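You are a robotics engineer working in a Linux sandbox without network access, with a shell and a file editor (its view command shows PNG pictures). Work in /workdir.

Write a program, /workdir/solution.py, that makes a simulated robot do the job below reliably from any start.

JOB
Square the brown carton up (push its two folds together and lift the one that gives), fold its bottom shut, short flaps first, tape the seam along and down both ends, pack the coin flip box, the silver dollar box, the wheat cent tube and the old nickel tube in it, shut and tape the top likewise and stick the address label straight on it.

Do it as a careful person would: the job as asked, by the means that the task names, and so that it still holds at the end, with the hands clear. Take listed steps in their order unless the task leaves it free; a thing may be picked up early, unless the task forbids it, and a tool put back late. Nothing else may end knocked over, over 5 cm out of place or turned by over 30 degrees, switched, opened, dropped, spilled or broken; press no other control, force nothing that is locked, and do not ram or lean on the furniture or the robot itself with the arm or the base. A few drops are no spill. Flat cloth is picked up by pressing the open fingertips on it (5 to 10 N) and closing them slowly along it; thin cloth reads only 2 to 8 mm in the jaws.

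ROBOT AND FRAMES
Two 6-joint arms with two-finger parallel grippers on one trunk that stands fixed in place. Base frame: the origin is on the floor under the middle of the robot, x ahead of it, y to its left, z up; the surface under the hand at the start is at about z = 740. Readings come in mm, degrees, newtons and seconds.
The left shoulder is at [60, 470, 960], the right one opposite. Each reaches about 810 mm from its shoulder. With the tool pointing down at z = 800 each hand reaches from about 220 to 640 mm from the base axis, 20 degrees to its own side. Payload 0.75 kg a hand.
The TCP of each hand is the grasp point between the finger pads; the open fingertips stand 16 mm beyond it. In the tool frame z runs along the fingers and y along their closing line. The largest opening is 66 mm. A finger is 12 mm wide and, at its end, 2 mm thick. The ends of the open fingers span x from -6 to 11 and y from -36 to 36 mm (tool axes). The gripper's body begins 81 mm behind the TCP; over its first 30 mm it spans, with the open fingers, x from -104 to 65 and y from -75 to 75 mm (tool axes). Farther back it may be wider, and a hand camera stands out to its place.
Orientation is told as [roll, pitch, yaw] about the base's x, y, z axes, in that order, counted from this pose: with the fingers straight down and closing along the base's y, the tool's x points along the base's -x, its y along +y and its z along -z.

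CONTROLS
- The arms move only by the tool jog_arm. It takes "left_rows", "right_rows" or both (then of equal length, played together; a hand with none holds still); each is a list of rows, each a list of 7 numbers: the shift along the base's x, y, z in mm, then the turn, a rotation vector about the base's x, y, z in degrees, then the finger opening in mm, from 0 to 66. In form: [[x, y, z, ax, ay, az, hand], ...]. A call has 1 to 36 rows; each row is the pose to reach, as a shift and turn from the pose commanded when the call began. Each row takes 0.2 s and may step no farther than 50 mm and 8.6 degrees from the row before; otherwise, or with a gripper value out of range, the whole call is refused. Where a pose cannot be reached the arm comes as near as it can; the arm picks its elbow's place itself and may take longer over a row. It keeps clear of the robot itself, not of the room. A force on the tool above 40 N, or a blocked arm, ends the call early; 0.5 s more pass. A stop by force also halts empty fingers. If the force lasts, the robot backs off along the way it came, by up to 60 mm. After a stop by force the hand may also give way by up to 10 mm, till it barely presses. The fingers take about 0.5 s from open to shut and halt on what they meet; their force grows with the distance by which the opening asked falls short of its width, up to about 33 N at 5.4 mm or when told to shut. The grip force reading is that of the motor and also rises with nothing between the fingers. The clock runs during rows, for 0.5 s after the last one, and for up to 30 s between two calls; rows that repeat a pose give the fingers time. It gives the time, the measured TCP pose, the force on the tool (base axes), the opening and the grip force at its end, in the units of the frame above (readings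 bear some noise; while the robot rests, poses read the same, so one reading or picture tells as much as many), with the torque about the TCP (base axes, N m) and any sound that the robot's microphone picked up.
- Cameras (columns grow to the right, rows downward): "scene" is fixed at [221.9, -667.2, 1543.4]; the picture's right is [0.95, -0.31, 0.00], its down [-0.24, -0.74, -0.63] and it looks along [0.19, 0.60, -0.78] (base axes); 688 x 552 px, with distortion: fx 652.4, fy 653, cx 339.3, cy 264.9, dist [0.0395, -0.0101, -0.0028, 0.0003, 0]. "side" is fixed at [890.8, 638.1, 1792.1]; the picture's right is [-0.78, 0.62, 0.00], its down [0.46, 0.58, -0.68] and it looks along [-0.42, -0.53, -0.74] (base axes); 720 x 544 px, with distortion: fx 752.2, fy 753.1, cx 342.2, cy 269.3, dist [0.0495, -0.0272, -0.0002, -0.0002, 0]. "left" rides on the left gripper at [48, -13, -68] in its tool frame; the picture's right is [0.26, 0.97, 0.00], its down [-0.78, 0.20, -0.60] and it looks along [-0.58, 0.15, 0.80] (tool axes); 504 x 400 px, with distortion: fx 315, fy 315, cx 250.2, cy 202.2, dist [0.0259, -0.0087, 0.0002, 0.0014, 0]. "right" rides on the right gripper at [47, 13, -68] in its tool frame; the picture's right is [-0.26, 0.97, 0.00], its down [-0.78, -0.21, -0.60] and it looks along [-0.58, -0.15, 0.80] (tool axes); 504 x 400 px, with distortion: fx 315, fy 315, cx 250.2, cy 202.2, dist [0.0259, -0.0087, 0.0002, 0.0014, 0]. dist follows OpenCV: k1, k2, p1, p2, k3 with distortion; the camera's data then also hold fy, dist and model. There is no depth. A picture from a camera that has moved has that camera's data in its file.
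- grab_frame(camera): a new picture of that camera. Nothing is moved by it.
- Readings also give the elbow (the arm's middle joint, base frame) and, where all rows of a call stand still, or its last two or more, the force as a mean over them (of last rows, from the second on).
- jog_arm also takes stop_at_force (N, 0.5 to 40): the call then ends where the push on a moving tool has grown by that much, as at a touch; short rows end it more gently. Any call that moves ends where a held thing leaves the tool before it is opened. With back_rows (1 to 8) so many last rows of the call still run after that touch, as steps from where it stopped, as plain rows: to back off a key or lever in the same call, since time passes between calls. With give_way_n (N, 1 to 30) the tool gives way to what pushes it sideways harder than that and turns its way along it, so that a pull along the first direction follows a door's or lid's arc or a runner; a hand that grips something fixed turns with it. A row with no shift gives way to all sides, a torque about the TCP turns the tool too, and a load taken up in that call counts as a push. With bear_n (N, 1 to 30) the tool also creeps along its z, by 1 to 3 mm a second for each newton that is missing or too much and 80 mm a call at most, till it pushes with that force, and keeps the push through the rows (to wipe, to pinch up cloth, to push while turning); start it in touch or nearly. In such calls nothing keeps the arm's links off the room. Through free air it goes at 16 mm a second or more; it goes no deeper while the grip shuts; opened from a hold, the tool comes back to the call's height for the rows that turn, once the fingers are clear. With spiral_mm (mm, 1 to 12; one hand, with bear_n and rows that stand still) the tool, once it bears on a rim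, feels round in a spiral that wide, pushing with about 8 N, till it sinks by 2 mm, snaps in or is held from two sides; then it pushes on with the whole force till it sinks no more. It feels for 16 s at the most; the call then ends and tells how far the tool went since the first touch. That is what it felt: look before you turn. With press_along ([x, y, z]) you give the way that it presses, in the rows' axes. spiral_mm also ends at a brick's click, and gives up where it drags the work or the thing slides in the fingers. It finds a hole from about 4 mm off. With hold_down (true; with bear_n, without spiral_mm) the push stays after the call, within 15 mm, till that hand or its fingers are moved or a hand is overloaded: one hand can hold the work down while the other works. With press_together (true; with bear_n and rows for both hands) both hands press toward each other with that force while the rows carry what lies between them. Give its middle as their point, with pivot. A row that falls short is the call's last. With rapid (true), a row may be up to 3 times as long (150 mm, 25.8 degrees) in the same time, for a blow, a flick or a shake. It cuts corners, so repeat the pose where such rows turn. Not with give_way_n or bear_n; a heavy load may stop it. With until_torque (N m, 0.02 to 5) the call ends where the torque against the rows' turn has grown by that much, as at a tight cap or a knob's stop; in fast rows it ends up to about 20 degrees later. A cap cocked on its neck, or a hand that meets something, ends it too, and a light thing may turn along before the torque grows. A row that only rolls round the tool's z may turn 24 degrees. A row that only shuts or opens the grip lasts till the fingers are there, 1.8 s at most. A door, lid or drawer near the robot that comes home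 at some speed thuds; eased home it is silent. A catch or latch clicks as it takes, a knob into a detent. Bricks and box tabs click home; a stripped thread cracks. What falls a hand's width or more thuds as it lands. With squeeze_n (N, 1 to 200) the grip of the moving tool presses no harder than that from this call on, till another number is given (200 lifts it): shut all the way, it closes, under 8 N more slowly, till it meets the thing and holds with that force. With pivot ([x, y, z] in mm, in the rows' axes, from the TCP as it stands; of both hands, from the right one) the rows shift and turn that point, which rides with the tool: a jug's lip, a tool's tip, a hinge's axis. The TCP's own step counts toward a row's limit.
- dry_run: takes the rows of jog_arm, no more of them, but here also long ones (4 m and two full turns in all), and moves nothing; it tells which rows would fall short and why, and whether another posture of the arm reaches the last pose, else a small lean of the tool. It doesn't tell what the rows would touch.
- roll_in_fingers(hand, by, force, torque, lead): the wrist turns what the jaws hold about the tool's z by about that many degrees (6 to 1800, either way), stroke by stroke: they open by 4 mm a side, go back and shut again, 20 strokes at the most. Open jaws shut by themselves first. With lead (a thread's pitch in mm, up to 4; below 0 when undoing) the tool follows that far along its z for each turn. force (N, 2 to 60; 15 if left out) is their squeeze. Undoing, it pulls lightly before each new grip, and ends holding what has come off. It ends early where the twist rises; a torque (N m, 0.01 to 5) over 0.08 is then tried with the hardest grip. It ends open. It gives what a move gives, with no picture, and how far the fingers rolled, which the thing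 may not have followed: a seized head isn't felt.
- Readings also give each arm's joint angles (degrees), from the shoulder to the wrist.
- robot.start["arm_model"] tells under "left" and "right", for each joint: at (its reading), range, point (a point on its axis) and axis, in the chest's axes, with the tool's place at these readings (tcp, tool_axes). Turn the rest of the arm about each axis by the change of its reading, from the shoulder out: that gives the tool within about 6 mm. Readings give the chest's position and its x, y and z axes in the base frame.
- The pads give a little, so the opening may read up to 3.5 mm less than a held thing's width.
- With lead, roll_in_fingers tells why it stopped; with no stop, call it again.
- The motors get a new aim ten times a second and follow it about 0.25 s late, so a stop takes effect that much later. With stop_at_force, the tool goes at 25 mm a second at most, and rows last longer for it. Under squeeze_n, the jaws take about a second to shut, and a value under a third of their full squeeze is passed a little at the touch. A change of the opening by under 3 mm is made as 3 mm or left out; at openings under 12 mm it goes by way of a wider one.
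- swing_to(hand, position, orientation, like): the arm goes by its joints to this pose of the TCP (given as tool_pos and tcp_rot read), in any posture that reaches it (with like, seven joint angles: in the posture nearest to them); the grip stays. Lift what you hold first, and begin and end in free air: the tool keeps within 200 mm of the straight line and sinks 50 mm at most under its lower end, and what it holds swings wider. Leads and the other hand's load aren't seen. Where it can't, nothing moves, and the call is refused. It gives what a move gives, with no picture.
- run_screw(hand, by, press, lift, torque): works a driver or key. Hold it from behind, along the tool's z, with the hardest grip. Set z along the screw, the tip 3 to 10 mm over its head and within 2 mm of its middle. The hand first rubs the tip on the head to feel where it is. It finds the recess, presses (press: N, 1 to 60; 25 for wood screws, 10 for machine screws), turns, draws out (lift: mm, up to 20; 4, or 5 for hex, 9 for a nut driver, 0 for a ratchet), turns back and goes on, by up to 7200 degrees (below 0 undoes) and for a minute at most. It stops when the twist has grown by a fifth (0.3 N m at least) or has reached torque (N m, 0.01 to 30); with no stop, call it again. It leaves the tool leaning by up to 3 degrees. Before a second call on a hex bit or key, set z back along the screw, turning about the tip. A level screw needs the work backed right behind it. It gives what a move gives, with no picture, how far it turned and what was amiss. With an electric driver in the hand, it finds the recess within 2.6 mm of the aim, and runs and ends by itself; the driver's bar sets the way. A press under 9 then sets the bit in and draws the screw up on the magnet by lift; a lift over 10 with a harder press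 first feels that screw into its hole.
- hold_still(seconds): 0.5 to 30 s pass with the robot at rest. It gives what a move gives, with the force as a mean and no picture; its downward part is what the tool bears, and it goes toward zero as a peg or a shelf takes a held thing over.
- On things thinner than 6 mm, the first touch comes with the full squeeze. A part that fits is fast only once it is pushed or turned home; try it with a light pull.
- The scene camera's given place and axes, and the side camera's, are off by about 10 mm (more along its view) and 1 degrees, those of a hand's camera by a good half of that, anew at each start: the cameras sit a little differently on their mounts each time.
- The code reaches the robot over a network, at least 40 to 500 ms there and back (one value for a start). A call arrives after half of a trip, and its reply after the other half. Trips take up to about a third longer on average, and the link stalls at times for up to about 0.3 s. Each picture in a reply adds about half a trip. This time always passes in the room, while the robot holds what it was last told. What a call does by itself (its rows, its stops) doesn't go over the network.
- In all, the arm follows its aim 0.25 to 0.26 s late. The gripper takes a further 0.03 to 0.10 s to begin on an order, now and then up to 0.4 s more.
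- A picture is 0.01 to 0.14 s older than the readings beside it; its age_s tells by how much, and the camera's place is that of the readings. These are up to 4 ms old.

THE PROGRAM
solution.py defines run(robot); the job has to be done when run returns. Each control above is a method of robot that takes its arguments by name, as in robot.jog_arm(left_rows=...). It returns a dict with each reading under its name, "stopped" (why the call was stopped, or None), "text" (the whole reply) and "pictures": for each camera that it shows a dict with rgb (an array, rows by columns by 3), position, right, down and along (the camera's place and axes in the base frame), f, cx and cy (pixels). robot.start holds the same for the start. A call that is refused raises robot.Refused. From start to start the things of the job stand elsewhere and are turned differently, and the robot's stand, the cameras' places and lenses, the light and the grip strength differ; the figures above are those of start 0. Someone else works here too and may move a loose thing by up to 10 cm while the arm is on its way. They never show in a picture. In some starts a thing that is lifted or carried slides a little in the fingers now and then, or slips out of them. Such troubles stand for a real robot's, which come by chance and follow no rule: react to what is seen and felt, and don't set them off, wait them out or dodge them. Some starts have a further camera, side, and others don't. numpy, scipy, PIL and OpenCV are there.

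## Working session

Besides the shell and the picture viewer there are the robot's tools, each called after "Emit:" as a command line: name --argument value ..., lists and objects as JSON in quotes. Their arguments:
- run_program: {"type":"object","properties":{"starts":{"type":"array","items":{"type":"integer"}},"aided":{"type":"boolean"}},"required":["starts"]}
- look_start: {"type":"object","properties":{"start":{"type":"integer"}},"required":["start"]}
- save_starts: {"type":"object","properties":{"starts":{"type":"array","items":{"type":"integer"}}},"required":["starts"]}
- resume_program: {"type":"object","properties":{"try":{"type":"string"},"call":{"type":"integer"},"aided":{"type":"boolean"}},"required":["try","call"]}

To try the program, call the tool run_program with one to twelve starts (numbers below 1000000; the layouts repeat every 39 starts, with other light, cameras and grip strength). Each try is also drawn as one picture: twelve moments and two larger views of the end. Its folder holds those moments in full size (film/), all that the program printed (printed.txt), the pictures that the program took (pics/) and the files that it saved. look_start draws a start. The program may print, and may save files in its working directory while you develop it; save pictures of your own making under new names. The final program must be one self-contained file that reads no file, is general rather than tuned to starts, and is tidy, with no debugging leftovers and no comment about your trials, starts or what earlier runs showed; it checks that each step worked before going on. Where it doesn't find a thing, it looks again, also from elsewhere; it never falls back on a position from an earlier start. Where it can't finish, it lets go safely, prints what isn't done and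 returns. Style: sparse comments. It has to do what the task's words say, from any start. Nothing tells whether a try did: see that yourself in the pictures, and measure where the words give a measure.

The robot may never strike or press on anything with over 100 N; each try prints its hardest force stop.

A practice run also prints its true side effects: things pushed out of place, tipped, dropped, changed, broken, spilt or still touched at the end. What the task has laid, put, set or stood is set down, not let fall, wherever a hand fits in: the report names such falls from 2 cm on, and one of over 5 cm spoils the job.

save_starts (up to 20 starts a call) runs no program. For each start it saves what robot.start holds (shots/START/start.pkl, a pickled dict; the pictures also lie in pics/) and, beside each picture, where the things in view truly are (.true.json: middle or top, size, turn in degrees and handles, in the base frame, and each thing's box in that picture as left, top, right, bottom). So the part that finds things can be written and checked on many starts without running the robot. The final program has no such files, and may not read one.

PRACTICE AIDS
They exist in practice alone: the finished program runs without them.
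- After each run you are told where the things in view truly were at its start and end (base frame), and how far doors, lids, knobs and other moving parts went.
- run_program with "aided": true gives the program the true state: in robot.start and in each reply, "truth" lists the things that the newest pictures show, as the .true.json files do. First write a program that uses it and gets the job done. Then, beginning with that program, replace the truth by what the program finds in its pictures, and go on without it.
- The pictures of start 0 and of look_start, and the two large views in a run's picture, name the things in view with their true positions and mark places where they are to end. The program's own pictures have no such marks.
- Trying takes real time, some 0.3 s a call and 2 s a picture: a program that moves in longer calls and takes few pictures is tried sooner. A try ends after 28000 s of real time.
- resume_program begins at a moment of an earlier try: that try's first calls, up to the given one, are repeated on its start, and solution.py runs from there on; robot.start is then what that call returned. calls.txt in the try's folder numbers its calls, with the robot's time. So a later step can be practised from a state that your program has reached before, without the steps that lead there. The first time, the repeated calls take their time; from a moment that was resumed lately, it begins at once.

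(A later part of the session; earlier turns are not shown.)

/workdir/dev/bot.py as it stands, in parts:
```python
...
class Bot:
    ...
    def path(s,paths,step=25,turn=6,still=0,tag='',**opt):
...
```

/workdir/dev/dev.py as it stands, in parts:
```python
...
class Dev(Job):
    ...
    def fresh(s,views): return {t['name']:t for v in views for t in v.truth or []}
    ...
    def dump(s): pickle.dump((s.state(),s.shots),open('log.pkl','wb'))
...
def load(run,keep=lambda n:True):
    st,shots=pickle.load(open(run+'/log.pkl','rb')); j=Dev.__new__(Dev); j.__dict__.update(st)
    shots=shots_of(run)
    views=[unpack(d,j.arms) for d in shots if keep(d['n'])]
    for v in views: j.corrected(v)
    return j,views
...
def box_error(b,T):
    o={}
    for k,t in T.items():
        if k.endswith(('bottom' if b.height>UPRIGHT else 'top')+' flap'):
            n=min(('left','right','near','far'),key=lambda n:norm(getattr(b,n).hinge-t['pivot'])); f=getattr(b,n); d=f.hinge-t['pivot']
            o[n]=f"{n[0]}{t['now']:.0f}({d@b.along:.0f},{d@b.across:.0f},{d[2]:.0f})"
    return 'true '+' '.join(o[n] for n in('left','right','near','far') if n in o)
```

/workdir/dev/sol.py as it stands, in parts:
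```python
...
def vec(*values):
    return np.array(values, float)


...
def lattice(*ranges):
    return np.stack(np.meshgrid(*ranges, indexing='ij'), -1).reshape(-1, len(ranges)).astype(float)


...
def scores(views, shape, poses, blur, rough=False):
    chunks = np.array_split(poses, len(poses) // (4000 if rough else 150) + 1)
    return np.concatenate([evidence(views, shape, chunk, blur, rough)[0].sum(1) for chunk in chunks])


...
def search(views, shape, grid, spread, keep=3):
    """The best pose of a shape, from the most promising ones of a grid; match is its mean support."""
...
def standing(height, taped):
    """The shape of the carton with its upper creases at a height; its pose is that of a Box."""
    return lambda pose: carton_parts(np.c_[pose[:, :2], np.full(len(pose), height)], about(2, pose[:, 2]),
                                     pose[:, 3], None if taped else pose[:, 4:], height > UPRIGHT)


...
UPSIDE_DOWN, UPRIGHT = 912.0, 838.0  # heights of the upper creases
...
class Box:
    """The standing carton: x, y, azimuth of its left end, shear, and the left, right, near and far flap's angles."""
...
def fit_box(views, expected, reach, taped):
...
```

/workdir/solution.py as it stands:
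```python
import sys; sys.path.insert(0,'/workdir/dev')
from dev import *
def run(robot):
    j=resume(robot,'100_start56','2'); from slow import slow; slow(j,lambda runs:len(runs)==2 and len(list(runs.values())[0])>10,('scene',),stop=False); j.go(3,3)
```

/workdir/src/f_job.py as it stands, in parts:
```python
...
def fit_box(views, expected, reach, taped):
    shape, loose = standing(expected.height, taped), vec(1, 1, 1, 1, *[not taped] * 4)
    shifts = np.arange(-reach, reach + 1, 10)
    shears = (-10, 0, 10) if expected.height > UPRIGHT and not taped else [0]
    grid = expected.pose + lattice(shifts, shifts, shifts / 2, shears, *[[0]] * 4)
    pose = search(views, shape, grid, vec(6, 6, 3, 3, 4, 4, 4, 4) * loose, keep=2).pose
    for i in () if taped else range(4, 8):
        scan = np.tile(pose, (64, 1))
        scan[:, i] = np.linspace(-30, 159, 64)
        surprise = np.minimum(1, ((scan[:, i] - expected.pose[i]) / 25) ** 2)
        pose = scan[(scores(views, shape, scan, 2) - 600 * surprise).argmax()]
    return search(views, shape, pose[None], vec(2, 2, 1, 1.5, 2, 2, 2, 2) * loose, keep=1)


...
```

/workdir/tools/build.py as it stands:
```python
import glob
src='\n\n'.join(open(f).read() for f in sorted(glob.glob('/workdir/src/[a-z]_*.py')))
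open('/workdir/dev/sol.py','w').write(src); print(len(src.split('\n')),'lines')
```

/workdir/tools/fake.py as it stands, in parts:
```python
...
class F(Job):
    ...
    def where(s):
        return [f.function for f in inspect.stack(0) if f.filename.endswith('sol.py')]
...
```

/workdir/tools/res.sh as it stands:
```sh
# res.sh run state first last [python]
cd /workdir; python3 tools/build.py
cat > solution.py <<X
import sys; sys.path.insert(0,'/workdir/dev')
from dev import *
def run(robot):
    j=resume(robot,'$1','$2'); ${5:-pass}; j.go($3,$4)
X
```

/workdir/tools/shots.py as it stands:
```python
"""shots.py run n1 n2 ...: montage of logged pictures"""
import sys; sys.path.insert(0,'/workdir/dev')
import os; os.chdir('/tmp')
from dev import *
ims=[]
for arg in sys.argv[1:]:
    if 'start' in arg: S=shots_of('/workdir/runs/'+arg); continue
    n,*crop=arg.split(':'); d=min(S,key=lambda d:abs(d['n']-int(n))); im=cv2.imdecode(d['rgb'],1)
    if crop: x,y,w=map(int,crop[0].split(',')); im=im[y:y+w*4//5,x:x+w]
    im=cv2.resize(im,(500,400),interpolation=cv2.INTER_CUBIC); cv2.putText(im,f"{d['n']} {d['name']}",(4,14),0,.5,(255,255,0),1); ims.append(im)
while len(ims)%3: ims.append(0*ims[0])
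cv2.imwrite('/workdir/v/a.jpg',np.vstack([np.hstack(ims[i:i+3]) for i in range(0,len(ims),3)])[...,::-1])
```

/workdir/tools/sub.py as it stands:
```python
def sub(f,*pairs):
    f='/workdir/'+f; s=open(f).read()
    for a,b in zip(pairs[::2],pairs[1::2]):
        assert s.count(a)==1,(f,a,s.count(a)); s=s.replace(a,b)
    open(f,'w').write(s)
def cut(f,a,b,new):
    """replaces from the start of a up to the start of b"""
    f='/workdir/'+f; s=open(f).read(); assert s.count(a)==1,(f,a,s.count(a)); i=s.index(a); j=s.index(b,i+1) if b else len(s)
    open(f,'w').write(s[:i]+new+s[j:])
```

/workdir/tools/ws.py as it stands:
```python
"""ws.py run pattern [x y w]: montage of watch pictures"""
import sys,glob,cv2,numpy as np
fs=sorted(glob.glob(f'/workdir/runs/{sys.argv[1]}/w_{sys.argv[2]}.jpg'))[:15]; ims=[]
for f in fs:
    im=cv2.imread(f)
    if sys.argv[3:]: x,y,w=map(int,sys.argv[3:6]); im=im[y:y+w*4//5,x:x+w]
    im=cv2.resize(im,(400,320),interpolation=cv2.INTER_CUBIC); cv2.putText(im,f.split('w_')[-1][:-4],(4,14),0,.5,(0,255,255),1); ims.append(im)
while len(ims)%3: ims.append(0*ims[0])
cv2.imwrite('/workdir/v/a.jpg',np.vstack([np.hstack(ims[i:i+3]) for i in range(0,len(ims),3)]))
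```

```bash
cd /workdir; grep -v leg runs/103_start56/out.txt | sed 's/F\[[^]]*\]//g' | cut -c1-200; python3 tools/ws.py 103_start56 '*_scene' 150 60 400
```

```text
SAVED p 235
#236 l [ 287.5 -104.1  837.1] w0.0  r [ 389.8 -337.7  839.7] w0.0  ([436.0, -170.0, 864.0], 117.0, 90) r91 l91 rt-0 lt-0 rb90 lb90 b89 bt0 bb90
#238 l [ 286.5 -105.9  836.9] w0.0  r [ 390.  -337.8  840. ] w0.0  ([436.0, -170.0, 864.0], 117.0, 90) r91 l91 rt-0 lt-0 rb90 lb90 b89 bb90 bt0
#240 l [ 286.6 -106.   836.9] w0.0  r [ 389.7 -338.1  840. ] w0.0  ([436.0, -171.0, 864.0], 117.0, 90) r91 l91 rt-0 lt-0 rb90 lb90 b89 bb90 bt0
#242 l [310.6 -89.4 881.5] w0.0  r [ 408.  -324.3  883.8] w0.0  ([462.0, -159.0, 852.0], 114.0, 63) r91 l91 rt-0 lt-0 rb90 lb90 b89 bt0 bb90
#244 l [311.  -88.4 928.6] w0.0  r [ 408.7 -323.2  933.5] w0.0  ([325.0, -230.0, 806.0], 116.0, 33) l91 lt-0 r91 rt-0 lb90 rb90 b89 bt0 bb90 fb90
#246 l [ 245.5 -122.3  930.6] w0.0  r [ 339.  -359.5  935.6] w0.0  ([280.0, -247.0, 806.0], 111.0, 23) r91 l91 lt-0 rt-0 rb90 lb90 b89 bt0 bb90
#248 l [ 245.7 -125.8  878.7] w0.0  r [ 334.3 -364.7  881. ] w0.0  ([251.0, -255.0, 780.0], 110.0, 49) lt0 rt0 r91 l91 rb90 lb90 bt0 b89 ft2 bb90
#250 l [ 249.6 -122.1  877. ] w0.0  r [ 343.2 -358.2  879.4] w0.0  ([250.0, -256.0, 781.0], 112.0, 53) lt0 rt0 r91 l91 rb90 lb90 bt0 b89 bb90 ft2
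#252 l [ 257.4 -117.7  877. ] w0.0  r [ 351.3 -352.9  877.3] w0.0  ([250.0, -258.0, 781.0], 114.0, 57) lt0 rt0 r91 l91 rb90 lb90 bt0 b89 bb90 ft1
#254 l [ 264.8 -113.7  877.6] w0.0  r [ 362.2 -347.7  875.8] w0.0  ([254.0, -258.0, 783.0], 116.0, 60) lt0 rt0 l91 r91 rb90 lb90 bt0 b89 bb90 ft1
#256 l [ 275.3 -107.6  874.5] w0.0  r [ 372.2 -341.4  873.5] w0.0  ([257.0, -256.0, 785.0], 116.0, 65) lt0 rt0 l91 r91 rb90 lb90 bt0 b89 bb90 ft1
#258 l [ 285.5 -101.7  868.9] w0.0  r [ 381.8 -335.9  869.9] w0.0  ([260.0, -254.0, 788.0], 116.0, 71) lt0 rt0 l91 r91 lb90 rb90 bt0 b89 bb90 ft1
#260 l [294.8 -97.4 864.7] w0.0  r [ 391.4 -331.3  865.1] w0.0  ([266.0, -252.0, 789.0], 116.0, 74) lt0 rt0 l91 r91 lb90 rb90 bt0 b89 bb90 ft1
#262 l [304.8 -92.6 860.2] w0.0  r [ 401.7 -326.6  860.4] w0.0  ([272.0, -248.0, 789.0], 116.0, 77) lt0 rt0 l91 r91 lb90 rb90 bt0 b89 bb90 ft1
#264 l [313.6 -88.1 853.6] w0.0  r [ 410.4 -322.   853.3] w0.0  ([276.0, -246.0, 790.0], 116.0, 82) lt0 rt0 l91 r91 lb90 rb90 bt0 b89 ft1 bb90
#266 l [323.1 -83.1 845.6] w0.0  r [ 418.6 -317.8  846.7] w0.0  ([281.0, -243.0, 791.0], 116.0, 87) lt0 rt0 l91 r91 lb90 rb90 bt0 b89 ft1 bb90
#268 l [328.3 -80.8 840.7] w0.0  r [ 427.  -314.1  839.6] w0.0  ([286.0, -242.0, 790.0], 117.0, 90) lt0 rt0 l91 r91 lb90 rb90 bt0 b89 ft1 bb90
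#270 l [329.6 -83.2 840. ] w0.0  r [ 438.1 -312.   833.9] w0.0  ([294.0, -246.0, 790.0], 119.0, 90) lt0 l91 rt0 r91 lb90 rb90 bt0 b89 bb90 ft1
#272 l [331.5 -85.4 839.5] w0.0  r [ 444.6 -311.3  822.2] w0.0  ([297.0, -249.0, 790.0], 120.0, 90) l91 rt0 lt0 r91 lb90 rb90 bt0 b89 bb90 fb90
#274 l [349.1 -71.3 820.6] w0.0  r [ 449.  -304.9  819.9] w0.0  ([302.0, -238.0, 790.0], 118.0, 90) l91 r91 lt0 rt0 lb90 rb90 b89 bt0 bb90 fb90
#276 l [348.8 -70.4 817.3] w0.0  r [ 448.9 -304.4  819.1] w0.0  ([302.0, -237.0, 790.0], 118.0, 90) l91 r91 lt0 rt0 lb90 rb90 b89 bt0 bb90 fb90
#278 l [334.9 -44.9 816.6] w0.0  r [ 459.5 -327.7  818.3] w0.0  ([302.0, -237.0, 790.0], 118.0, 90) l91 r91 lt0 rt0 lb90 rb90 b89 bb90 bt0 fb90
#280 l [325.7 -24.1 939.7] w0.0  r [ 468.7 -344.8  943.6] w0.0  ([302.0, -237.0, 790.0], 118.0, 90) lt0 rt0 l91 r91 bt0 ft1 lb90 rb90 b89
#288 roll 2 [ 369.9 -201.3  117.5   90.2   -0.7   -4.    -0.    -3.2] m25 true l0(-0,1,0) r0(2,-0,0) n1(0,2,0) f0(2,-2,0)
SAVED 3 call 288 t 667.6 == 3 turn_over done, real 93
doubts [] times {'jog_arm': [31.0, 58.0, 74.0, 36.0], 'grab_frame': [27.0, 27.0, 0.0, 0.0]}
```

```bash
cd /workdir; cat > /tmp/t87.py <<'E'
import sys; sys.path.insert(0,'/workdir/dev')
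import os; os.chdir('/tmp')
from dev import *
j,V=load('/workdir/runs/100_start87',lambda n:170<n<200)
for c in j.cases:
    if c[0]!='box' or not c[2] or not 170<c[2][0]<200: continue
    views=[v for v in V if v.n in c[2]]; T=j.fresh(views); e=c[1]
    f=fit_box(views,e,40,False); print([v.name for v in views],e.pose,f.pose,'%.0f m%.1f'%(f.score,f.match),box_error(Box(f.pose,e.height),T))
    scan=np.tile(f.pose,(22,1)); scan[:,6]=np.arange(-30,160,9)
    print(scan[:,6])
    for v in views: s=scores([v],standing(e.height,False),scan,2); print(v.name,(s-s.min()).round())
E
python3 /tmp/t87.py; cat src/b_see.py | sed -n 1,110p
```

```text
['right', 'right', 'scene', 'side'] [ 428.5 -173.4  121.    92.2   90.    90.    90.    90. ] [ 429.  -173.   120.8   89.8   89.2   90.   -23.6   87.3] 19080 m23.0 true l91(-4,-5,0) r91(-1,-4,0) n90(-2,-2,0) f90(-4,-6,0)
[-30. -21. -12.  -3.   6.  15.  24.  33.  42.  51.  60.  69.  78.  87.  96. 105. 114. 123. 132. 141. 150. 159.]
right [1043. 1242. 1129.  705.  689.  518.  807.   55.    0.   37.   12.   68.  479. 1496.  805.  870. 1125. 1521. 1521. 1489. 1448. 1550.]
right [1092. 1135. 1043.  715.  639.  517.  724.   85.   60.   47.   57.    0.  395. 1280.  636.  756. 1027. 1411. 1410. 1382. 1315. 1436.]
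scene [ 949. 1730.  823.  497.  504.  578.  495.  997.  623.   35.    0.  168.  690. 1599.  708.  747.  953. 1284. 1268. 1246. 1213. 1280.]
side [167. 180. 200. 190. 174. 191. 191. 160. 224. 144. 186. 115.   0. 834. 473. 384. 344. 329. 329. 316. 310. 327.]
['left', 'right', 'scene', 'side'] [ 429.  -173.   120.8   89.8   89.2   90.   -23.6   87.3] [ 425.6 -167.6  120.2   88.7   92.6   89.6  -23.6   49. ] 17327 m17.2 true l88(1,-5,0) r91(5,-6,0) n53(3,-3,0) f53(3,-7,0)
[-30. -21. -12.  -3.   6.  15.  24.  33.  42.  51.  60.  69.  78.  87.  96. 105. 114. 123. 132. 141. 150. 159.]
left [ 582.  556.  296.  255.  166.    0.   27.  295.  903. 1230.  904.  432.   26.   21.  158.  139.  137.  454.  624.  627.  701.  693.]
right [ 502.  730.  618.  494.  324.  189.  266.   65.  204.  442.  189.    0.  122.  212.  259.  302.  314.  687.  938.  985.  955. 1022.]
scene [ 487. 1490.  358.  214.  104.  127.  128.   44.    0.  582.  907.  446.   40.   26.  237.  335.  204.  524.  745.  789.  769.  806.]
side [ 173.  173.  170.  186.  188.  173.  128.  189.   53. 1135.    0.  515.  590.  500.  481.  488.  498.  419.  295.  271.  271.  269.]
# ---------------------------------------------------------------- cameras

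class View:
    """An undistorted picture, where it was taken from, and where the arms were."""

    BINS = 12

    def __init__(self, name, picture, rig):
        self.name = name
        self.K = np.array([[picture['f'], 0, picture['cx']], [0, picture.get('fy', picture['f']), picture['cy']], [0, 0, 1]])
        self.rgb = cv2.undistort(np.ascontiguousarray(picture['rgb']), self.K, vec(*picture.get('dist', [0] * 5)))
        self.size = vec(*self.rgb.shape[1::-1])
        self.arm = next((arm for arm in rig.arms if arm.name == name), None)
        self.postures = {arm: (arm.read, arm.opening) for arm in rig.arms}
        u, _, v = np.linalg.svd(np.stack([picture[k] for k in ('right', 'down', 'along')], 1))
        self.base = self.arm.read_pose if self.arm else (vec(*picture['position']), np.eye(3))
        self.mount = (picture['position'] - self.base[0]) @ self.base[1], self.base[1].T @ u @ v
        self.eye, self.axes = self.placed(np.zeros(12))
        self.wood = vec(190, 145, 100)
        self.cache = {}

    def placed(self, fix):
        """The camera's pose, given six joint offsets and the shift and turn of its mount."""
        p, R = self.arm.links(self.postures[self.arm][0] + fix[:6])[:2] if self.arm else self.base
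        return p + R @ (self.mount[0] + fix[6:9]), R @ turned(fix[9:]) @ self.mount[1]

    def pixels(self, points):
        """Columns and rows of points; those outside the picture fall on its border."""
        y = (points - self.eye) @ (self.axes @ self.K.T)
        uv = np.where(y[..., 2:] > 20, y[..., :2] / np.maximum(y[..., 2:], 20), 0)
        uv = np.rint(np.clip(uv, 0, self.size - 1)).astype(np.int32)
        return uv[..., 1], uv[..., 0]

    @property
    def clear(self):
        """Pixels that no arm covers."""
        if 'clear' not in self.cache:
            mask = np.zeros(self.rgb.shape[:2], np.uint8)
            mask[6:-6, 6:-6] = 1
            for arm, (read, opening) in self.postures.items():
                if arm is self.arm:
                    p, R = arm.links(read + arm.offset)[:2]
                    for s in (-1, 1):
                        corners = [(x, s * (opening / 2 + y), z) for xs, ys, z in FINGER_OUTLINE for x in xs for y in ys]
                        y = (p + np.array(corners) @ R.T - self.eye) @ (self.axes @ self.K.T)
                        cv2.fillConvexPoly(mask, cv2.convexHull((y[:, :2] / np.maximum(y[:, 2:], 3)).astype(np.int32)), 0)
                    continue
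                centres, radii = arm.balls(read + arm.offset, opening, loaded=False)
                for y, r in zip((centres - self.eye) @ (self.axes @ self.K.T), radii):
                    if y[2] > r:
                        cv2.circle(mask, (y[:2] / y[2]).astype(int).tolist(), int(r * self.K[0, 0] / y[2]), 0, -1)
            self.cache['clear'] = cv2.erode(mask, np.ones((5, 5)))
        return self.cache['clear']

    def edges(self, blur):
        """How much more clearly than usual an edge runs through each pixel, in each of BINS directions."""
        if blur not in self.cache:
            image = cv2.GaussianBlur(np.log(self.rgb + np.float32(20)), (0, 0), 0.9) @ CONTRASTS
            gx, gy = (cv2.Sobel(image, cv2.CV_32F, 1 - i, i, scale=1 / 8) for i in (0, 1))
            xx, xy, yy = (gx * gx).sum(2), (gx * gy).sum(2), (gy * gy).sum(2)
            normals = [(float(sin(a)), float(cos(a))) for a in np.arange(self.BINS) * 180 / self.BINS]
            across = [np.sqrt(np.maximum(s * s * xx - 2 * s * c * xy + c * c * yy, 0)) for s, c in normals]
            grain, maps = np.median(across[0]), []
            for i, e in enumerate(across):
                sharp = np.maximum(e - 1.5 * across[i - self.BINS // 2] - 0.6 * cv2.GaussianBlur(e, (0, 0), 3) - 0.5 * grain, 0)
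                sharp = 100 * sharp / (sharp + 0.008)
                maps.append((sharp - cv2.blur(sharp, (25, 25)) - 2) * self.clear)
            self.cache.update({b: np.array([blurred(m * b ** 0.5, b) for m in maps]) for b in (1, 2, 4)})
        return self.cache[blur]

    def colour(self, name, blur):
        """How much of a colour there is round each pixel, from -25 to 75."""
        if (name, blur) not in self.cache:
            smooth = cv2.GaussianBlur(self.rgb, (0, 0), 0.8) / self.wood.astype(np.float32)
            mask = (COLOURS[name](*np.moveaxis(smooth, 2, 0)) * np.float32(100) - 25) * self.clear
            self.cache[name, blur] = blurred(mask, blur + 0.5)
        return self.cache[name, blur]


def blurred(image, blur):
    """A blurred map as bytes, and at half size from a blur of 2 on."""
    if blur >= 2:
        image, blur = cv2.resize(image, [(n + 1) // 2 for n in image.shape[::-1]], interpolation=cv2.INTER_AREA), blur / 2
    return np.clip(np.rint(cv2.GaussianBlur(image, (0, 0), blur)), -127, 127).astype(np.int8)


FINGER_OUTLINE = (((-7, 9), (-1, 3), 17), ((-13, 15), (-1, 9), -10), ((-31, 33), (-1, 23), -50))
CONTRASTS = np.array([[.33, 1, .5], [.34, -1, .5], [.33, 0, -1]], np.float32)
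# Red, green and blue are taken relative to those of the table.
COLOURS = {'yellow': lambda r, g, b: (g > 1.15 * b) & (g > 0.97 * r) & (g > 0.55),
           'purple': lambda r, g, b: (b > 1.6 * g) & (r > 0.97 * g) & (b > 0.5),
           'blue': lambda r, g, b: (b > 2.25 * r) & (b > 1.5 * g) & (g > 1.15 * r) & (b > 0.6),
           'red': lambda r, g, b: (r > 1.4 * g) & (b > 0.85 * g) & (b < 1.9 * g) & (r > 0.45),
           'orange': lambda r, g, b: (r > 1.15 * g) & (b < 0.75 * g) & (r > 0.35),
           'plain': lambda r, g, b: ~COLOURS['orange'](r, g, b),
           'white': lambda r, g, b: (b > 1.3 * r) & (r > 0.75) & (g > r),
           'green': lambda r, g, b: (g > 1.15 * r) & (b < 1.35 * g) & (g < 0.95),
           'black': lambda r, g, b: (r < 0.55) & (g < 0.65)}


def feature_tracks(views):
    """Points seen in three or more views, as arrays of view, point and ray."""
    sift = cv2.SIFT_create(1500, contrastThreshold=0.015)
    rays, marks = [], []
    for view in views:
        keys, d = sift.detectAndCompute(cv2.cvtColor(view.rgb, cv2.COLOR_RGB2GRAY), view.clear)
        rays.append((np.array([k.pt for k in keys]) - 0.25 - view.K[:2, 2]) / np.diag(view.K)[:2])
        marks.append(np.sqrt(d / d.sum(1, keepdims=True)))
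    parent = {}
```

```bash
cd /workdir; cat > /tmp/tflap.py <<'E'
import sys; sys.path.insert(0,'/workdir/dev')
import os,re; os.chdir('/tmp')
from dev import *
from scipy.ndimage import median_filter
run=sys.argv[1]
j,V=load('/workdir/runs/'+run,lambda n:n>60)
out=[]
for c in j.cases:
    if c[0]!='box' or not c[2] or c[3].get('taped'): continue
    views=[v for v in V if v.n in c[2]]; T=j.fresh(views); e=c[1]
    shape=standing(e.height,False); shifts=np.arange(-40,41,10)
    grid=e.pose+lattice(shifts,shifts,shifts/2,(-10,0,10) if e.height>UPRIGHT else [0],*[[0]]*4)
    pose=search(views,shape,grid,vec(6,6,3,3,4,4,4,4),keep=2).pose
    tr=dict((m[0],float(m[1])) for m in re.findall(r'([lrnf])(-?\d+)\(',box_error(Box(pose,e.height),T)))
    for i,k in zip(range(4,8),'lrnf'):
        if k not in tr: continue
        base=pose.copy()
        for i2,k2 in zip(range(4,i),'lrnf'): base[i2]=tr.get(k2,base[i2])
        scan=np.tile(base,(64,1)); scan[:,i]=np.linspace(-30,159,64)
        out.append((run,c[2][-1],k,e.pose[i],tr[k],len(views),scores(views,shape,scan,2)))
    for v in views: v.cache={}
pickle.dump(out,open(f'/tmp/flap_{run}.pkl','wb'))
E
nproc; time (ls runs | grep '^100_' | xargs -P 3 -n 1 python3 /tmp/tflap.py)
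cat > /tmp/tflap2.py <<'E'
import glob,pickle,numpy as np
from scipy.ndimage import median_filter,uniform_filter1d
C=sum([pickle.load(open(f,'rb')) for f in glob.glob('/tmp/flap_*.pkl')],[])
A=np.linspace(-30,159,64)
print(len(C))
def test(name,f,pen):
    bad=[];marg=[]
    for run,n,k,e,t,nv,s in C:
        x=f(s.astype(float),k)-pen*np.minimum(1,((A-e)/25)**2)
        near=abs(A-t)<=9
        m=x[near].max()-x[~near].max(); marg.append(m)
        if m<0: bad.append(f'{run[9:]}#{n}{k} e{e:.0f} t{t:.0f} got{A[x.argmax()]:.0f}')
    print(name,pen,len(bad),np.percentile(marg,[1,3,10,50]).round(),bad[:12])
lim=lambda k:np.where((A<-12)|(A>(99 if k in'nf' else 160)),-1e4,0)
for pen in (300,600):
    test('raw',lambda s,k:s,pen)
    test('lim',lambda s,k:s+lim(k),pen)
    for w in (7,11,15): test(f'med{w}',lambda s,k:s-median_filter(s,w,mode='nearest')+lim(k),pen)
    test('half',lambda s,k:s-.6*median_filter(s,11,mode='nearest')+lim(k),pen)
E
python3 /tmp/tflap2.py
```

```text
2
354
raw 300 4 [-177.  147.  308. 2212.] ['87#184n e90 t90 got-24', '87#215n e-24 t53 got-24', '100#231l e90 t53 got90', '100#231n e89 t89 got72']
lim 300 2 [  88.  160.  373. 2329.] ['100#231l e90 t53 got90', '100#231n e89 t89 got72']
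med7 300 18 [-328. -148.  196. 1494.] ['120#403r e90 t94 got-3', '87#184r e90 t91 got6', '74#208r e90 t90 got51', '74#270r e90 t90 got51', '74#568l e93 t90 got24', '74#568r e90 t90 got72', '74#588l e92 t90 got24', '74#607l e95 t90 got24', '74#625l e94 t90 got24', '100#175r e90 t90 got33', '100#231l e90 t53 got90', '100#231n e89 t89 got72']
med11 300 15 [-370. -141.  273. 2033.] ['74#208r e90 t90 got51', '74#270r e90 t90 got51', '74#532r e90 t92 got-9', '74#568l e93 t90 got24', '74#588l e92 t90 got24', '74#607l e95 t90 got24', '74#625l e94 t90 got24', '100#175r e90 t90 got33', '100#231l e90 t53 got90', '100#231n e89 t89 got72', '100#255r e90 t90 got-3', '100#309r e90 t90 got-3']
med15 300 14 [-302. -135.  307. 2173.] ['74#208r e90 t90 got51', '74#270r e90 t90 got51', '74#532r e90 t92 got-9', '74#568l e93 t90 got24', '74#588l e92 t90 got24', '74#607l e95 t90 got24', '74#625l e94 t90 got24', '100#175r e90 t90 got33', '100#231l e90 t53 got90', '100#231n e89 t89 got72', '100#255r e90 t90 got-3', '100#309r e90 t90 got-3']
half 300 3 [  27.  147.  362. 2177.] ['100#175r e90 t90 got33', '100#231l e90 t53 got90', '100#231n e89 t89 got72']
raw 600 6 [-280.  174.  371. 2352.] ['87#184n e90 t90 got-24', '87#197n e-24 t53 got-24', '87#215n e-24 t53 got-24', '87#234n e-24 t53 got-24', '100#231l e90 t53 got90', '100#231n e89 t89 got72']
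lim 600 2 [ 126.  213.  503. 2454.] ['100#231l e90 t53 got90', '100#231n e89 t89 got72']
med7 600 6 [-105.   85.  229. 1587.] ['74#208r e90 t90 got51', '74#270r e90 t90 got51', '100#175r e90 t90 got33', '100#231l e90 t53 got90', '100#231n e89 t89 got72', '119#177r e90 t90 got60']
med11 600 9 [ -99.   67.  356. 2180.] ['87#197f e87 t53 got69', '74#208r e90 t90 got51', '74#270r e90 t90 got51', '74#568l e93 t90 got24', '74#588l e92 t90 got24', '74#625l e94 t90 got24', '100#175r e90 t90 got33', '100#231l e90 t53 got90', '100#231n e89 t89 got75']
med15 600 5 [ -38.   80.  414. 2363.] ['74#208r e90 t90 got51', '74#270r e90 t90 got51', '100#175r e90 t90 got33', '100#231l e90 t53 got90', '100#231n e89 t89 got75']
half 600 2 [ 130.  213.  433. 2325.] ['100#231l e90 t53 got90', '100#231n e89 t89 got72']
real	1m13.582s
user	2m15.118s
sys	0m4.603s
```

```bash
cd /workdir; cat runs/100_start74/out.txt | cut -c1-200 | sed -n 10,140p | grep -v '^  shows'
```

```text
#48 silver dollar box [409.5 392.3 168.8 747.5  54.   54.   26. ] m38 err [-4.5  2.3  1.8 -0.5] 
SAVED 0 call 48 t 96.9 == 0 survey done, real 414
#53 carton [ 458.9 -152.   -82.3] m17 err [0.1 3.6 1.7] 
#60 carton [467.2 -94.4 -83.3] m18 err [0.3 3.2 0.7] 
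#68 carton [469.2 -92.6 -83.6] m17 err [2.4 5.  0.4] 
  buckle [15. 18. 42.] 4 real 4.8 #73 STOP stopped in row 10 (right hand): the arm was blocked (hand on something outside); the commanded pose is now the measured one
  TROUBLE go_on stopped in row 10 (right hand): the arm was blocked (hand on something outside); the commanded pose is now the measured one
#89 carton [470.3 -82.1 -86.8] m17 err [1.4 2.8 0.2] 
#89 sleeve [466.1  -7.3 -86.8   0. ] true m17 ([465.0, -10.0, 742.0], -87.0, 0) 2.0 178.0 2.0
#98 carton [467.4 -80.  -86.5] m17 err [-1.5  4.9  0.5] 
  buckle [15. 18. 42.] 4 real 4.9   opened [  5.4 -84.9 124.7] [0.8 2.1 1. ]
#112 sleeve [468.4   1.8 -88.6  82.2] true m18 ([468.0, -4.0, 742.0], -90.0, 0) 81.6 98.4 81.6
#129 box [ 430.7 -146.7  126.5   98.3   -1.3   -2.4   -1.6   -4.2] m21 true l-0(-1,-1,0) r0(3,2,0) n0(1,2,0) f0(2,-1,0)
SAVED 1 call 129 t 318.4 == 1 square_up done, real 307
#148 box [ 426.9 -139.5  126.9   93.    -1.8   62.6   -3.2   -3.3] m24 true l-0(-1,-1,0) r65(3,2,0) n-1(0,2,0) f0(1,-1,0)
#159 box [ 427.9 -138.9  126.1   92.8   62.2   62.7   -2.7   -3.9] m25 true l66(-1,-0,0) r65(2,2,0) n-1(0,3,0) f-0(1,-1,0)
#169 box [ 421.8 -130.9  125.6   92.8  106.7   63.2   -1.8   -3.4] m24 true l108(-1,-1,0) r64(2,1,0) n-1(0,2,0) f-0(1,-2,0)
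#173 STOP stopped in row 8 (right hand): the held thing left the tool; the commanded pose is now the measured one
#181 box [ 428.5 -139.7  125.7   92.7   89.9   89.4   -2.3   -3.5] m27 true l91(-1,-0,0) r92(3,2,0) n-1(1,3,0) f-0(2,-1,0)
#208 box [ 431.2 -139.7  125.1   93.3   90.    90.1   87.2   88.2] m26 true l91(-2,-2,0) r90(1,3,0) n90(-1,3,0) f90(-0,-1,0)
#213 gun [ 385.3 -493.7   21. ] m32 err [5.3 2.3 1. ] 
  grip r 21.9 10.0N   grip r 21.9 32.4N   gun in hand [-10.7  43.3] 37.112675
   true gun tilt (88, 0)
#225 STOP stopped in row 23 (right hand): the arm was blocked; the commanded pose is now the measured one
  TROUBLE stopped in row 23 (right hand): the arm was blocked; the commanded pose is now the measured one
#235 gun [ 396.  -493.3   22. ] m27 err [4.  2.7 1. ] 
#242 box [ 425.5 -138.7  124.2   93.    93.    91.2   52.4   51.1] m26 true l91(-1,-1,0) r90(3,2,0) n53(-0,3,0) f53(1,-1,0)
#270 box [ 443.  -141.7  123.1   93.8   89.3   88.6   87.    88.5] m25 true l91(-2,-2,0) r90(2,3,0) n90(1,2,0) f90(-0,-2,0)
#275 gun [ 398.9 -492.1   22.8] m32 err [6.9 3.9 1.8] 
  grip r 22.2 10.0N   grip r 21.9 32.8N   gun in hand [-10.6  47.9] 38.212265
   true gun tilt (94, 0)
  heard 5 0
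  at left wall err [1.4 1.5 2.7] 292
  heard 10 0
  heard 11 1
#302 gun [ 388.7 -492.6   21.2] m36 err [7.7 3.4 1.2] 
#309 box [ 442.6 -140.9  123.2   94.6   90.    90.    90.    90. ] m30 true l91(-0,-1,0) r90(2,4,0) n90(2,3,0) f90(-1,-1,0)
  tape [11. 11. 14. 14.]
  tape [83. 84. 86. 85. 89. 88. 89. 88. 86. 84. 85. 87. 88. 88. 85. 87. 89. 89. 85. 88. 90.]
  tape [88. 80. 77. 80.]
SAVED 2 call 311 t 773.4 == 2 close done, real 578
#326 roll 2 [ 423.8 -146.1  124.7   88.4   -1.1   -3.7   -0.8   -3.1] m25 true l-0(0,0,0) r0(4,2,0) n1(2,3,0) f-0(2,-1,0)
SAVED 3 call 326 t 818.7 == 3 turn_over done, real 56
#331 old nickel tube [343.6 321.2 -12.3 746.2  85.   28.   28. ] m42 err [-4.4  1.2  0.7 -1.8] 
  grip l 27.6 33.1N #345 old nickel tube [318.1  62.   60.6 739.9  85.   28.   28. ] m30 err [-0.9  2.   1.6 -0.1] 
  grip r 27.6 32.9N   check box [ 425.8 -144.3  126.4   89.9    1.3   -2.8   -2.4    1.1] 23.633802
#354 TEXT right hand out of reach, approached as far as the arm can: row 1 (row 1: the arm can't take that pose from this posture; short by 0.0 mm and 3.0 degrees)
#362 wheat cent tube [330.  262.9 167.2 745.8  85.   28.   28. ] m35 err [-4.   1.9  0.2 -2.2] 
  grip l 27.3 32.5N #376 wheat cent tube [321.9  62.3  60.  739.2  85.   28.   28. ] m22 err [-0.1  3.3  0.  -0.8] 
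  grip r 27.3 32.7N   check box [ 424.9 -145.5  126.    89.5   -0.6   -2.5   -0.9   -2.4] 20.422873
#396 coin flip box [319.2 412.4  76.1 748.8  70.   54.   40. ] m46 err [-5.8  1.4 -0.9  0.8] 
  grip l 52.5 33.5N #410 coin flip box [321.6  63.1  61.8 740.8  70.   54.   40. ] m45 err [-0.4  3.1  0.8  0.8] 
  grip r 52.2 33.2N   check box [ 424.9 -147.5  125.7   89.4   -0.9   -1.4   -0.1   -2.8] 19.203297
#428 silver dollar box [408.7 391.2  78.  745.3  54.   54.   26. ] m37 err [-5.3  1.2  1.  -2.7] 
  grip l 53.1 32.9N #442 silver dollar box [320.3  62.   59.8 741.8  54.   54.   26. ] m46 err [-1.7  2.   0.8  1.8] 
  grip r 53.1 32.7N   check box [ 424.5 -145.7  126.2   89.4    2.1   -2.3   -0.1   -2.4] 17.802168
#463 box [ 423.8 -148.4  124.9   88.4   -1.6   -2.7    1.2   -5.2] m22 true l-0(-2,-1,0) r0(2,1,0) n1(0,1,0) f-1(-0,-3,0)
SAVED 4 call 463 t 1079.1 == 4 pack done, real 271
#475 box [ 423.6 -148.   125.    88.4   -1.5   63.1    0.1   -5.5] m23 true l-0(-1,-2,0) r64(3,1,0) n0(0,2,0) f-1(0,-3,0)
#487 box [ 422.8 -148.2  125.3   87.5   62.1   62.6   -0.3   -5.5] m26 true l64(-1,-1,0) r64(3,1,0) n0(1,2,0) f-1(2,-2,0)
#497 box [ 421.1 -145.8  124.9   87.2   83.1   62.4   -0.3   -5. ] m25 true l83(0,-1,0) r64(3,1,0) n0(0,2,0) f-1(2,-1,0)
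#507 box [ 422.8 -147.8  124.8   87.3   82.1   81.8   -1.    -4. ] m28 true l83(-1,0,0) r83(3,1,0) n0(1,3,0) f-1(2,-1,0)
#525 Fl30 #526 Fl30 #529 Fl29 #532 box [ 426.7 -149.4  126.    91.5   92.8   90.3   87.9   88.4] m27 true l92(-3,-1,0) r92(0,1,0) n90(0,1,0) f90(-3,-2,0)
#537 gun [ 389.1 -492.6   21.4] m42 err [8.1 3.4 1.4] 
  grip r 21.9 9.9N   grip r 21.6 32.3N   gun in hand [-9.7 41.5] 40.17371
   true gun tilt (88, 0)
  heard 2 1
  TROUBLE the tape does not take
#562 gun [ 392.1 -490.8   21.6] m43 err [7.1 4.2 0.6] 
#568 box [ 424.6 -146.3  125.8   88.    91.7   93.7   87.7   88. ] m25 true l90(2,-1,0) r90(5,1,0) n90(1,2,0) f90(6,-2,0)
  TROUBLE shut_long_flaps the flap is not between the fingers
#588 box [ 424.4 -146.3  125.7   88.4   95.4   95.7   88.5   88.3] m25 true l90(2,-1,0) r90(5,1,0) n90(1,2,0) f90(5,-2,0)
  TROUBLE shut_long_flaps the flap is not between the fingers
#607 box [ 424.  -146.5  125.8   87.9   93.7   83.4   87.6   87.9] m23 true l90(2,-1,0) r90(5,0,0) n90(1,2,0) f90(6,-3,0)
  TROUBLE shut_long_flaps the flap is not between the fingers
#625 box [ 424.  -146.4  125.6   88.2   92.5   83.9   87.3   88.3] m23 true l90(2,-1,0) r90(5,-0,0) n90(1,2,0) f90(6,-3,0)
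  TROUBLE shut_long_flaps the flap is not between the fingers
save(str(i)); say(f'== {i} {step.__name__} done, real {time.time()-t0:.0f}')
                    ~~~~^^
  File "/workdir/dev/sol.py", line 2137, in close
    self.attempt(self.hold_seam if held else self.shut_long_flaps, tries=4, then=self.look_again)
    ~~~~~~~~~~~~^^^^^^^^^^^^^^^^^^^^^^^^^^^^^^^^^^^^^^^^^^^^^^^^^^^^^^^^^^^^^^^^^^^^^^^^^^^^^^^^^
  File "/workdir/dev/sol.py", line 1802, in attempt
    return step(*arguments)
  File "/workdir/dev/sol.py", line 2017, in shut_long_flaps
    self.pinch(left, pinch)
    ~~~~~~~~~~^^^^^^^^^^^^^
  File "/workdir/dev/sol.py", line 1845, in pinch
    raise Failed('the flap is not between the fingers')
sol.Failed: the flap is not between the fingers

doubts [] times {'swing_to': [11.0, 12.0, 12.0, 0.0], 'jog_arm': [435.0, 1365.0, 1451.0, 909.0], 'grab_frame': [186.0, 179.0, 0.0, 0.0]}
```

```bash
cd /workdir; python3 - <<'E'
import sys; sys.path.insert(0,'tools')
from sub import *
sub('src/f_job.py',"""        scan = np.tile(pose, (64, 1))
        scan[:, i] = np.linspace(-30, 159, 64)
        surprise = np.minimum(1, ((scan[:, i] - expected.pose[i]) / 25) ** 2)
""","""        angles = np.arange(-12, 160 if i < 6 else 100, 3)
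        scan = np.tile(pose, (len(angles), 1))
        scan[:, i] = angles
        surprise = np.minimum(1, ((angles - expected.pose[i]) / 25) ** 2)
""")
E
cat tools/heard.py; cat tools/rests.py; sed -n 222,226p runs/100_start74/calls.txt | cut -c1-200;  python3 tools/rests.py 100_start74 220 228 125; python3 tools/rests.py 100_start74 545 552 126;  python3 tools/shots.py 100_start74 546 547 565 566 567 568
```

```text
"""heard.py run: sounds and pose errors of the tape runs"""
import sys,pickle; sys.path.insert(0,'/workdir/dev')
import os; os.chdir('/tmp')
from dev import *
A=Rig(Fake(0))
for run in sys.argv[1:]:
  f=open(f'/workdir/runs/{run}/rests.pkl','rb'); print(run); T=about(2,126)
  while 1:
    try: d=pickle.load(f)
    except EOFError: break
    if d['rows'] and ('rip' in d['rows'] or 'snap' in d['rows']): print(d['n'],d['arm'][0],A.right.links(d['goal'])[0],'err',d['err']@T,'dq',d['read']+d['offset']-d['goal'],d['rows'][:330])
"""rests.py run n0 n1: wanted pose, push and error at the end of each move"""
import sys,pickle; sys.path.insert(0,'/workdir/dev')
import os; os.chdir('/tmp')
from dev import *
A=Rig(Fake(0)); f=open(f'/workdir/runs/{sys.argv[1]}/rests.pkl','rb'); az=float(sys.argv[4]) if sys.argv[4:] else 0
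while 1:
    try: d=pickle.load(f)
    except EOFError: break
    if int(sys.argv[2])<=d['n']<=int(sys.argv[3]):
        a=getattr(A,d['arm']); T=about(2,az)
        print(d['n'],d['arm'][0],'rows',d['rows'],a.links(d['goal'])[0],'push',d['push'][:3]@T,'err',d['err']@T,'dq',d['read']+d['offset']-d['goal'],'free',(a.links(d['goal']+a.aim(d['goal'],0,d['push'])-a.aim(d['goal'],0,0*d['push']))[0]-a.links(d['goal'])[0])@T)
222 530.3 s grab_frame
223 533.1 s jog_arm
224 541.1 s jog_arm
225 546.9 s jog_arm
226 548.6 s jog_arm
220 r rows None [ 603.2 -384.3 1098.4] push [0. 0. 0.] err [ 0.1  2.4 -6.6] dq [ 0.  -0.2  1.1 -0.7 -0.3 -0.5] free [0. 0. 0.]
221 r rows None [ 603.2 -384.3 1098.4] push [0. 0. 0.] err [-0.2  1.6 -6.2] dq [ 0.  -0.1  0.9 -0.6 -0.3 -0.5] free [-0.  0.  0.]
223 r rows None [ 598.1 -377.1 1017.2] push [0.  0.  3.8] err [1.2 1.4 1.9] dq [-0.  -0.4  0.2 -0.1  0.3 -0.3] free [ 0.2 -1.2  6.8]
224 r rows rip [ 543.1 -298.8 1089.8] push [ 0.4  0.  -2.2] err [-20.2   4.4  -4.8] dq [-2.   0.5 -0.2 -1.1 -0.3 -2.5] free [ 0.2  0.4 -3.7]
225 r rows None [ 474.3 -200.9 1096.5] push [ 1.   0.  -2.2] err [-58.5   4.1  13.4] dq [ -5.9  -0.9  -1.   -3.   -0.8 -13. ] free [ 2.7  0.4 -3.9]
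226 r rows snap [ 487.7 -267.2 1188.8] push [0. 0. 0.] err [10.1 -4.4 -6.6] dq [ 1.5  0.9 -0.4 -0.7  0.5  2.9] free [ 0. -0.  0.]
228 l rows rip [377.8 -61.1 989.4] push [0. 0. 0.] err [-12.5   1.5  44.6] dq [ 0.1 -1.4 -3.3 -0.3 -1.1  0.7] free [ 0. -0. -0.]
545 r rows None [ 503.6 -447.7  952.7] push [0.  0.  3.8] err [ 3.  -0.7 -5.3] dq [ 0.1  0.8 -0.1  0.5  0.4  1.2] free [-0.6 -0.9  3.9]
546 r rows None [ 382.1 -556.3 1006.2] push [0. 0. 0.] err [ 0.3  1.7 -4. ] dq [-0.6 -1.2  2.1  0.7 -2.6  1.1] free [-0. -0.  0.]
547 r rows None [ 602.5 -391.3 1024.4] push [0. 0. 0.] err [ 2.   3.3 -4.5] dq [-0.3 -0.9  3.   1.8 -1.5 -0.9] free [-0. -0.  0.]
548 r rows None [ 602.5 -391.3 1024.4] push [0. 0. 0.] err [ 1.6  2.6 -4.1] dq [-0.3 -0.9  2.9  1.9 -1.5 -0.9] free [-0. -0.  0.]
550 r rows None [ 597.  -383.7  942.4] push [0.  0.  3.8] err [ 2.  -0.4  0.8] dq [-0.1 -0.4  1.8  3.2 -0.8 -1.3] free [-0.5 -1.7  6.4]
551 r rows rip, rip [ 540.8 -306.4 1014.8] push [ 0.4  0.  -2.2] err [ 1.4  2.1 -7. ] dq [-0.3  0.   2.2  3.8 -1.  -2.3] free [ 0.7  0.6 -3.4]
552 r rows snap [ 470.5 -209.6 1021.5] push [ 1.   0.  -2.2] err [ 1.9  1.2 -7.1] dq [-0.1  0.1  2.2  6.4 -1.6 -4.3] free [ 3.   0.8 -3.6]
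```

View /workdir/v/a.jpg

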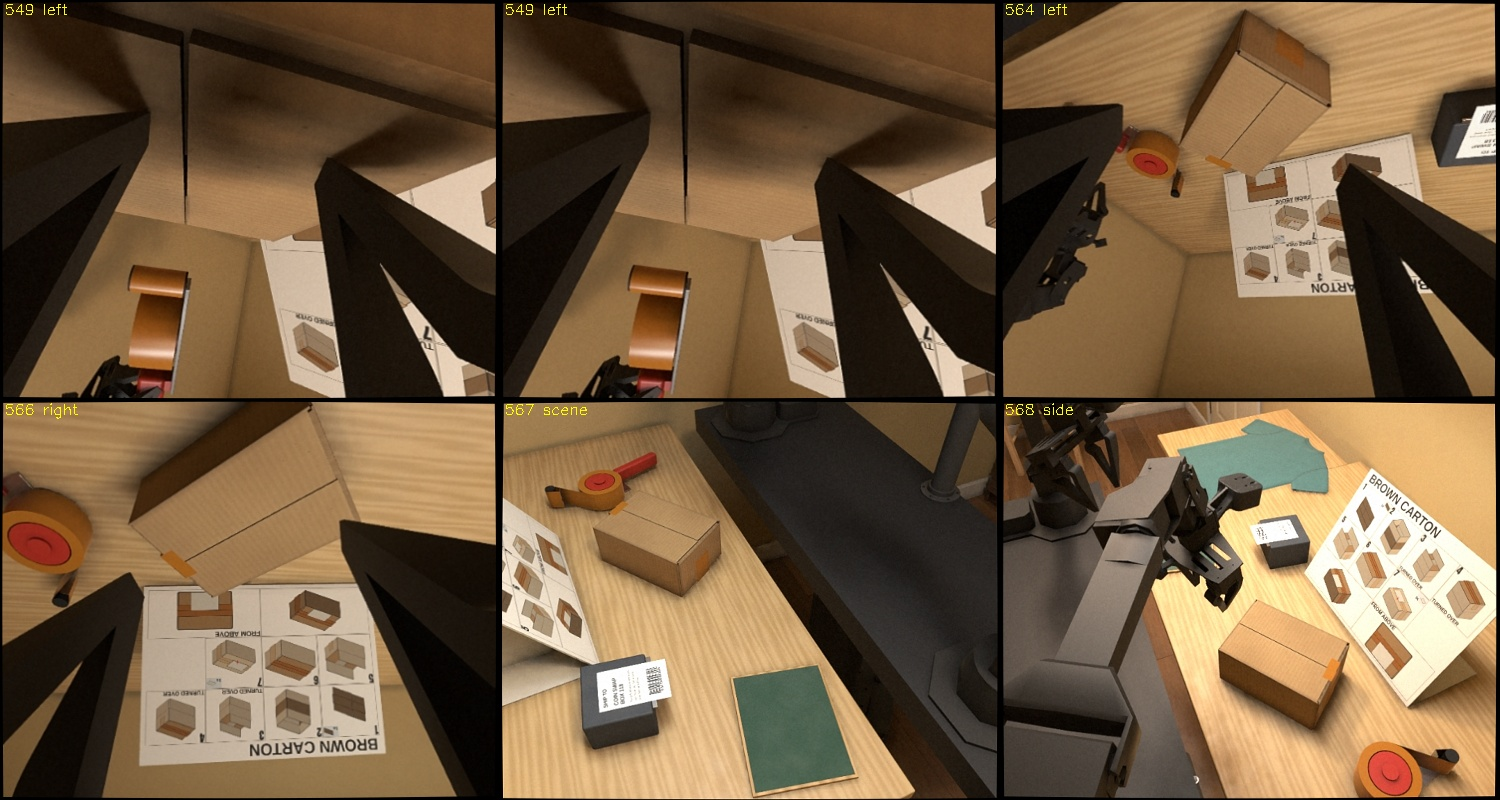

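```bash
cd /workdir; sh tools/res.sh 100_start74 4 5 5 "from slow import slow; slow(j,lambda runs:len(j.right.held) and j.right in runs and len(runs[j.right])==12,('side','left'))"
```

```text
2357 lines
```

Emit:
resume_program --try "100_start74" --call 463 --aided true

```text
start 74: the program ran to its end; ended at 1301 s after 123 calls; force stops 0; side effects: swap carton back top is still touched; swap carton front top is still touched; tape gun is still touched; picture: runs/104_start74/film.png
truly, at the start (base frame, mm): brown carton middle [451.0, -81.0, 742.0], turned -84.0 degrees; coin flip box middle [325.0, 411.0, 768.0], turned 77.0 degrees; brown carton inside top [409.0, -86.0, 818.0], turned -84.0 degrees; silver dollar box middle [414.0, 390.0, 761.0], turned 77.0 degrees; wheat cent tube middle [334.0, 261.0, 762.0], turned 77.0 degrees; old nickel tube middle [348.0, 320.0, 762.0], turned 77.0 degrees; address label middle [576.0, 206.0, 815.0], turned -99.0 degrees; brown carton left bottom flap middle [365.0, -55.0, 748.0], turned to 0.0 degrees (shut 90.0, open 0.0); brown carton front bottom flap middle [365.0, -91.0, 742.0], turned to 0.0 degrees (shut 90.0, open 0.0); brown carton left wall middle [447.0, -46.0, 748.0], turned to 2.0 degrees (shut 90.0, open 0.0); brown carton left top flap middle [529.0, -37.0, 748.0], turned to 0.0 degrees (shut 90.0, open 0.0); brown carton front top flap middle [536.0, -71.0, 742.0], turned to 0.0 degrees (shut 90.0, open 0.0); brown carton back bottom flap middle [382.0, -240.0, 751.0], turned to 0.0 degrees (shut 90.0, open 0.0); goods board middle [353.0, 341.0, 744.0], turned 77.0 degrees; brown carton back wall middle [467.0, -230.0, 751.0], turned to 178.0 degrees (shut 90.0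, open 0.0); brown carton right bottom flap middle [390.0, -274.0, 744.0], turned to -0.0 degrees (shut 90.0, open 0.0)
truly, at the end (base frame, mm): brown carton middle [366.0, -197.0, 790.0], turned 126.0 degrees; address label middle [576.0, 206.0, 815.0], turned -99.0 degrees; brown carton right top flap middle [385.0, -92.0, 834.0], turned to 90.5 degrees (shut 90.0, open 0.0); red tape gun middle [464.0, -210.0, 964.0], turned 122.0 degrees; brown carton right wall middle [363.0, -61.0, 790.0], turned to 89.4 degrees (shut 90.0, open 0.0); brown carton back top flap middle [459.0, -129.0, 838.0], turned to 90.3 degrees (shut 90.0, open 0.0); brown carton front top flap middle [397.0, -175.0, 838.0], turned to 90.4 degrees (shut 90.0, open 0.0); brown carton back wall middle [490.0, -107.0, 790.0], turned to 90.6 degrees (shut 90.0, open 0.0); brown carton left top flap middle [471.0, -212.0, 834.0], turned to 90.5 degrees (shut 90.0, open 0.0); brown carton left wall middle [493.0, -243.0, 790.0], turned to 89.4 degrees (shut 90.0, open 0.0); carton leaflet middle [722.0, -107.0, 873.0], turned -88.0 degrees; label feeder middle [602.0, 202.0, 777.0], turned -99.0 degrees; goods board middle [353.0, 341.0, 744.0], turned 77.0 degrees
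truly, parts that move: brown carton left bottom flap turns from 90 (shut) to 0 (open) degrees: 0 at the start, -1.9 to 155.7 on the way, 89.7 at the end; brown carton front bottom flap turns from 90 (shut) to 0 (open) degrees: 0 at the start, -1.1 to 90.3 on the way, 90.1 at the end; brown carton left wall turns from 90 (shut) to 0 (open) degrees: 2 at the start, 2 to 135 on the way, 89.4 at the end; brown carton left top flap turns from 90 (shut) to 0 (open) degrees: 0 at the start, -2.5 to 139.7 on the way, 90.5 at the end; brown carton front top flap turns from 90 (shut) to 0 (open) degrees: 0 at the start, -0.6 to 90.4 on the way, 90.4 at the end; brown carton back bottom flap turns from 90 (shut) to 0 (open) degrees: 0 at the start, -1.7 to 90.3 on the way, 90 at the end; brown carton back wall turns from 90 (shut) to 0 (open) degrees: 178 at the start, 45 to 178 on the way, 90.6 at the end; brown carton right bottom flap turns from 90 (shut) to 0 (open) degrees: -0 at the start, -1.3 to 153.9 on the way, 89.7 at the end
```

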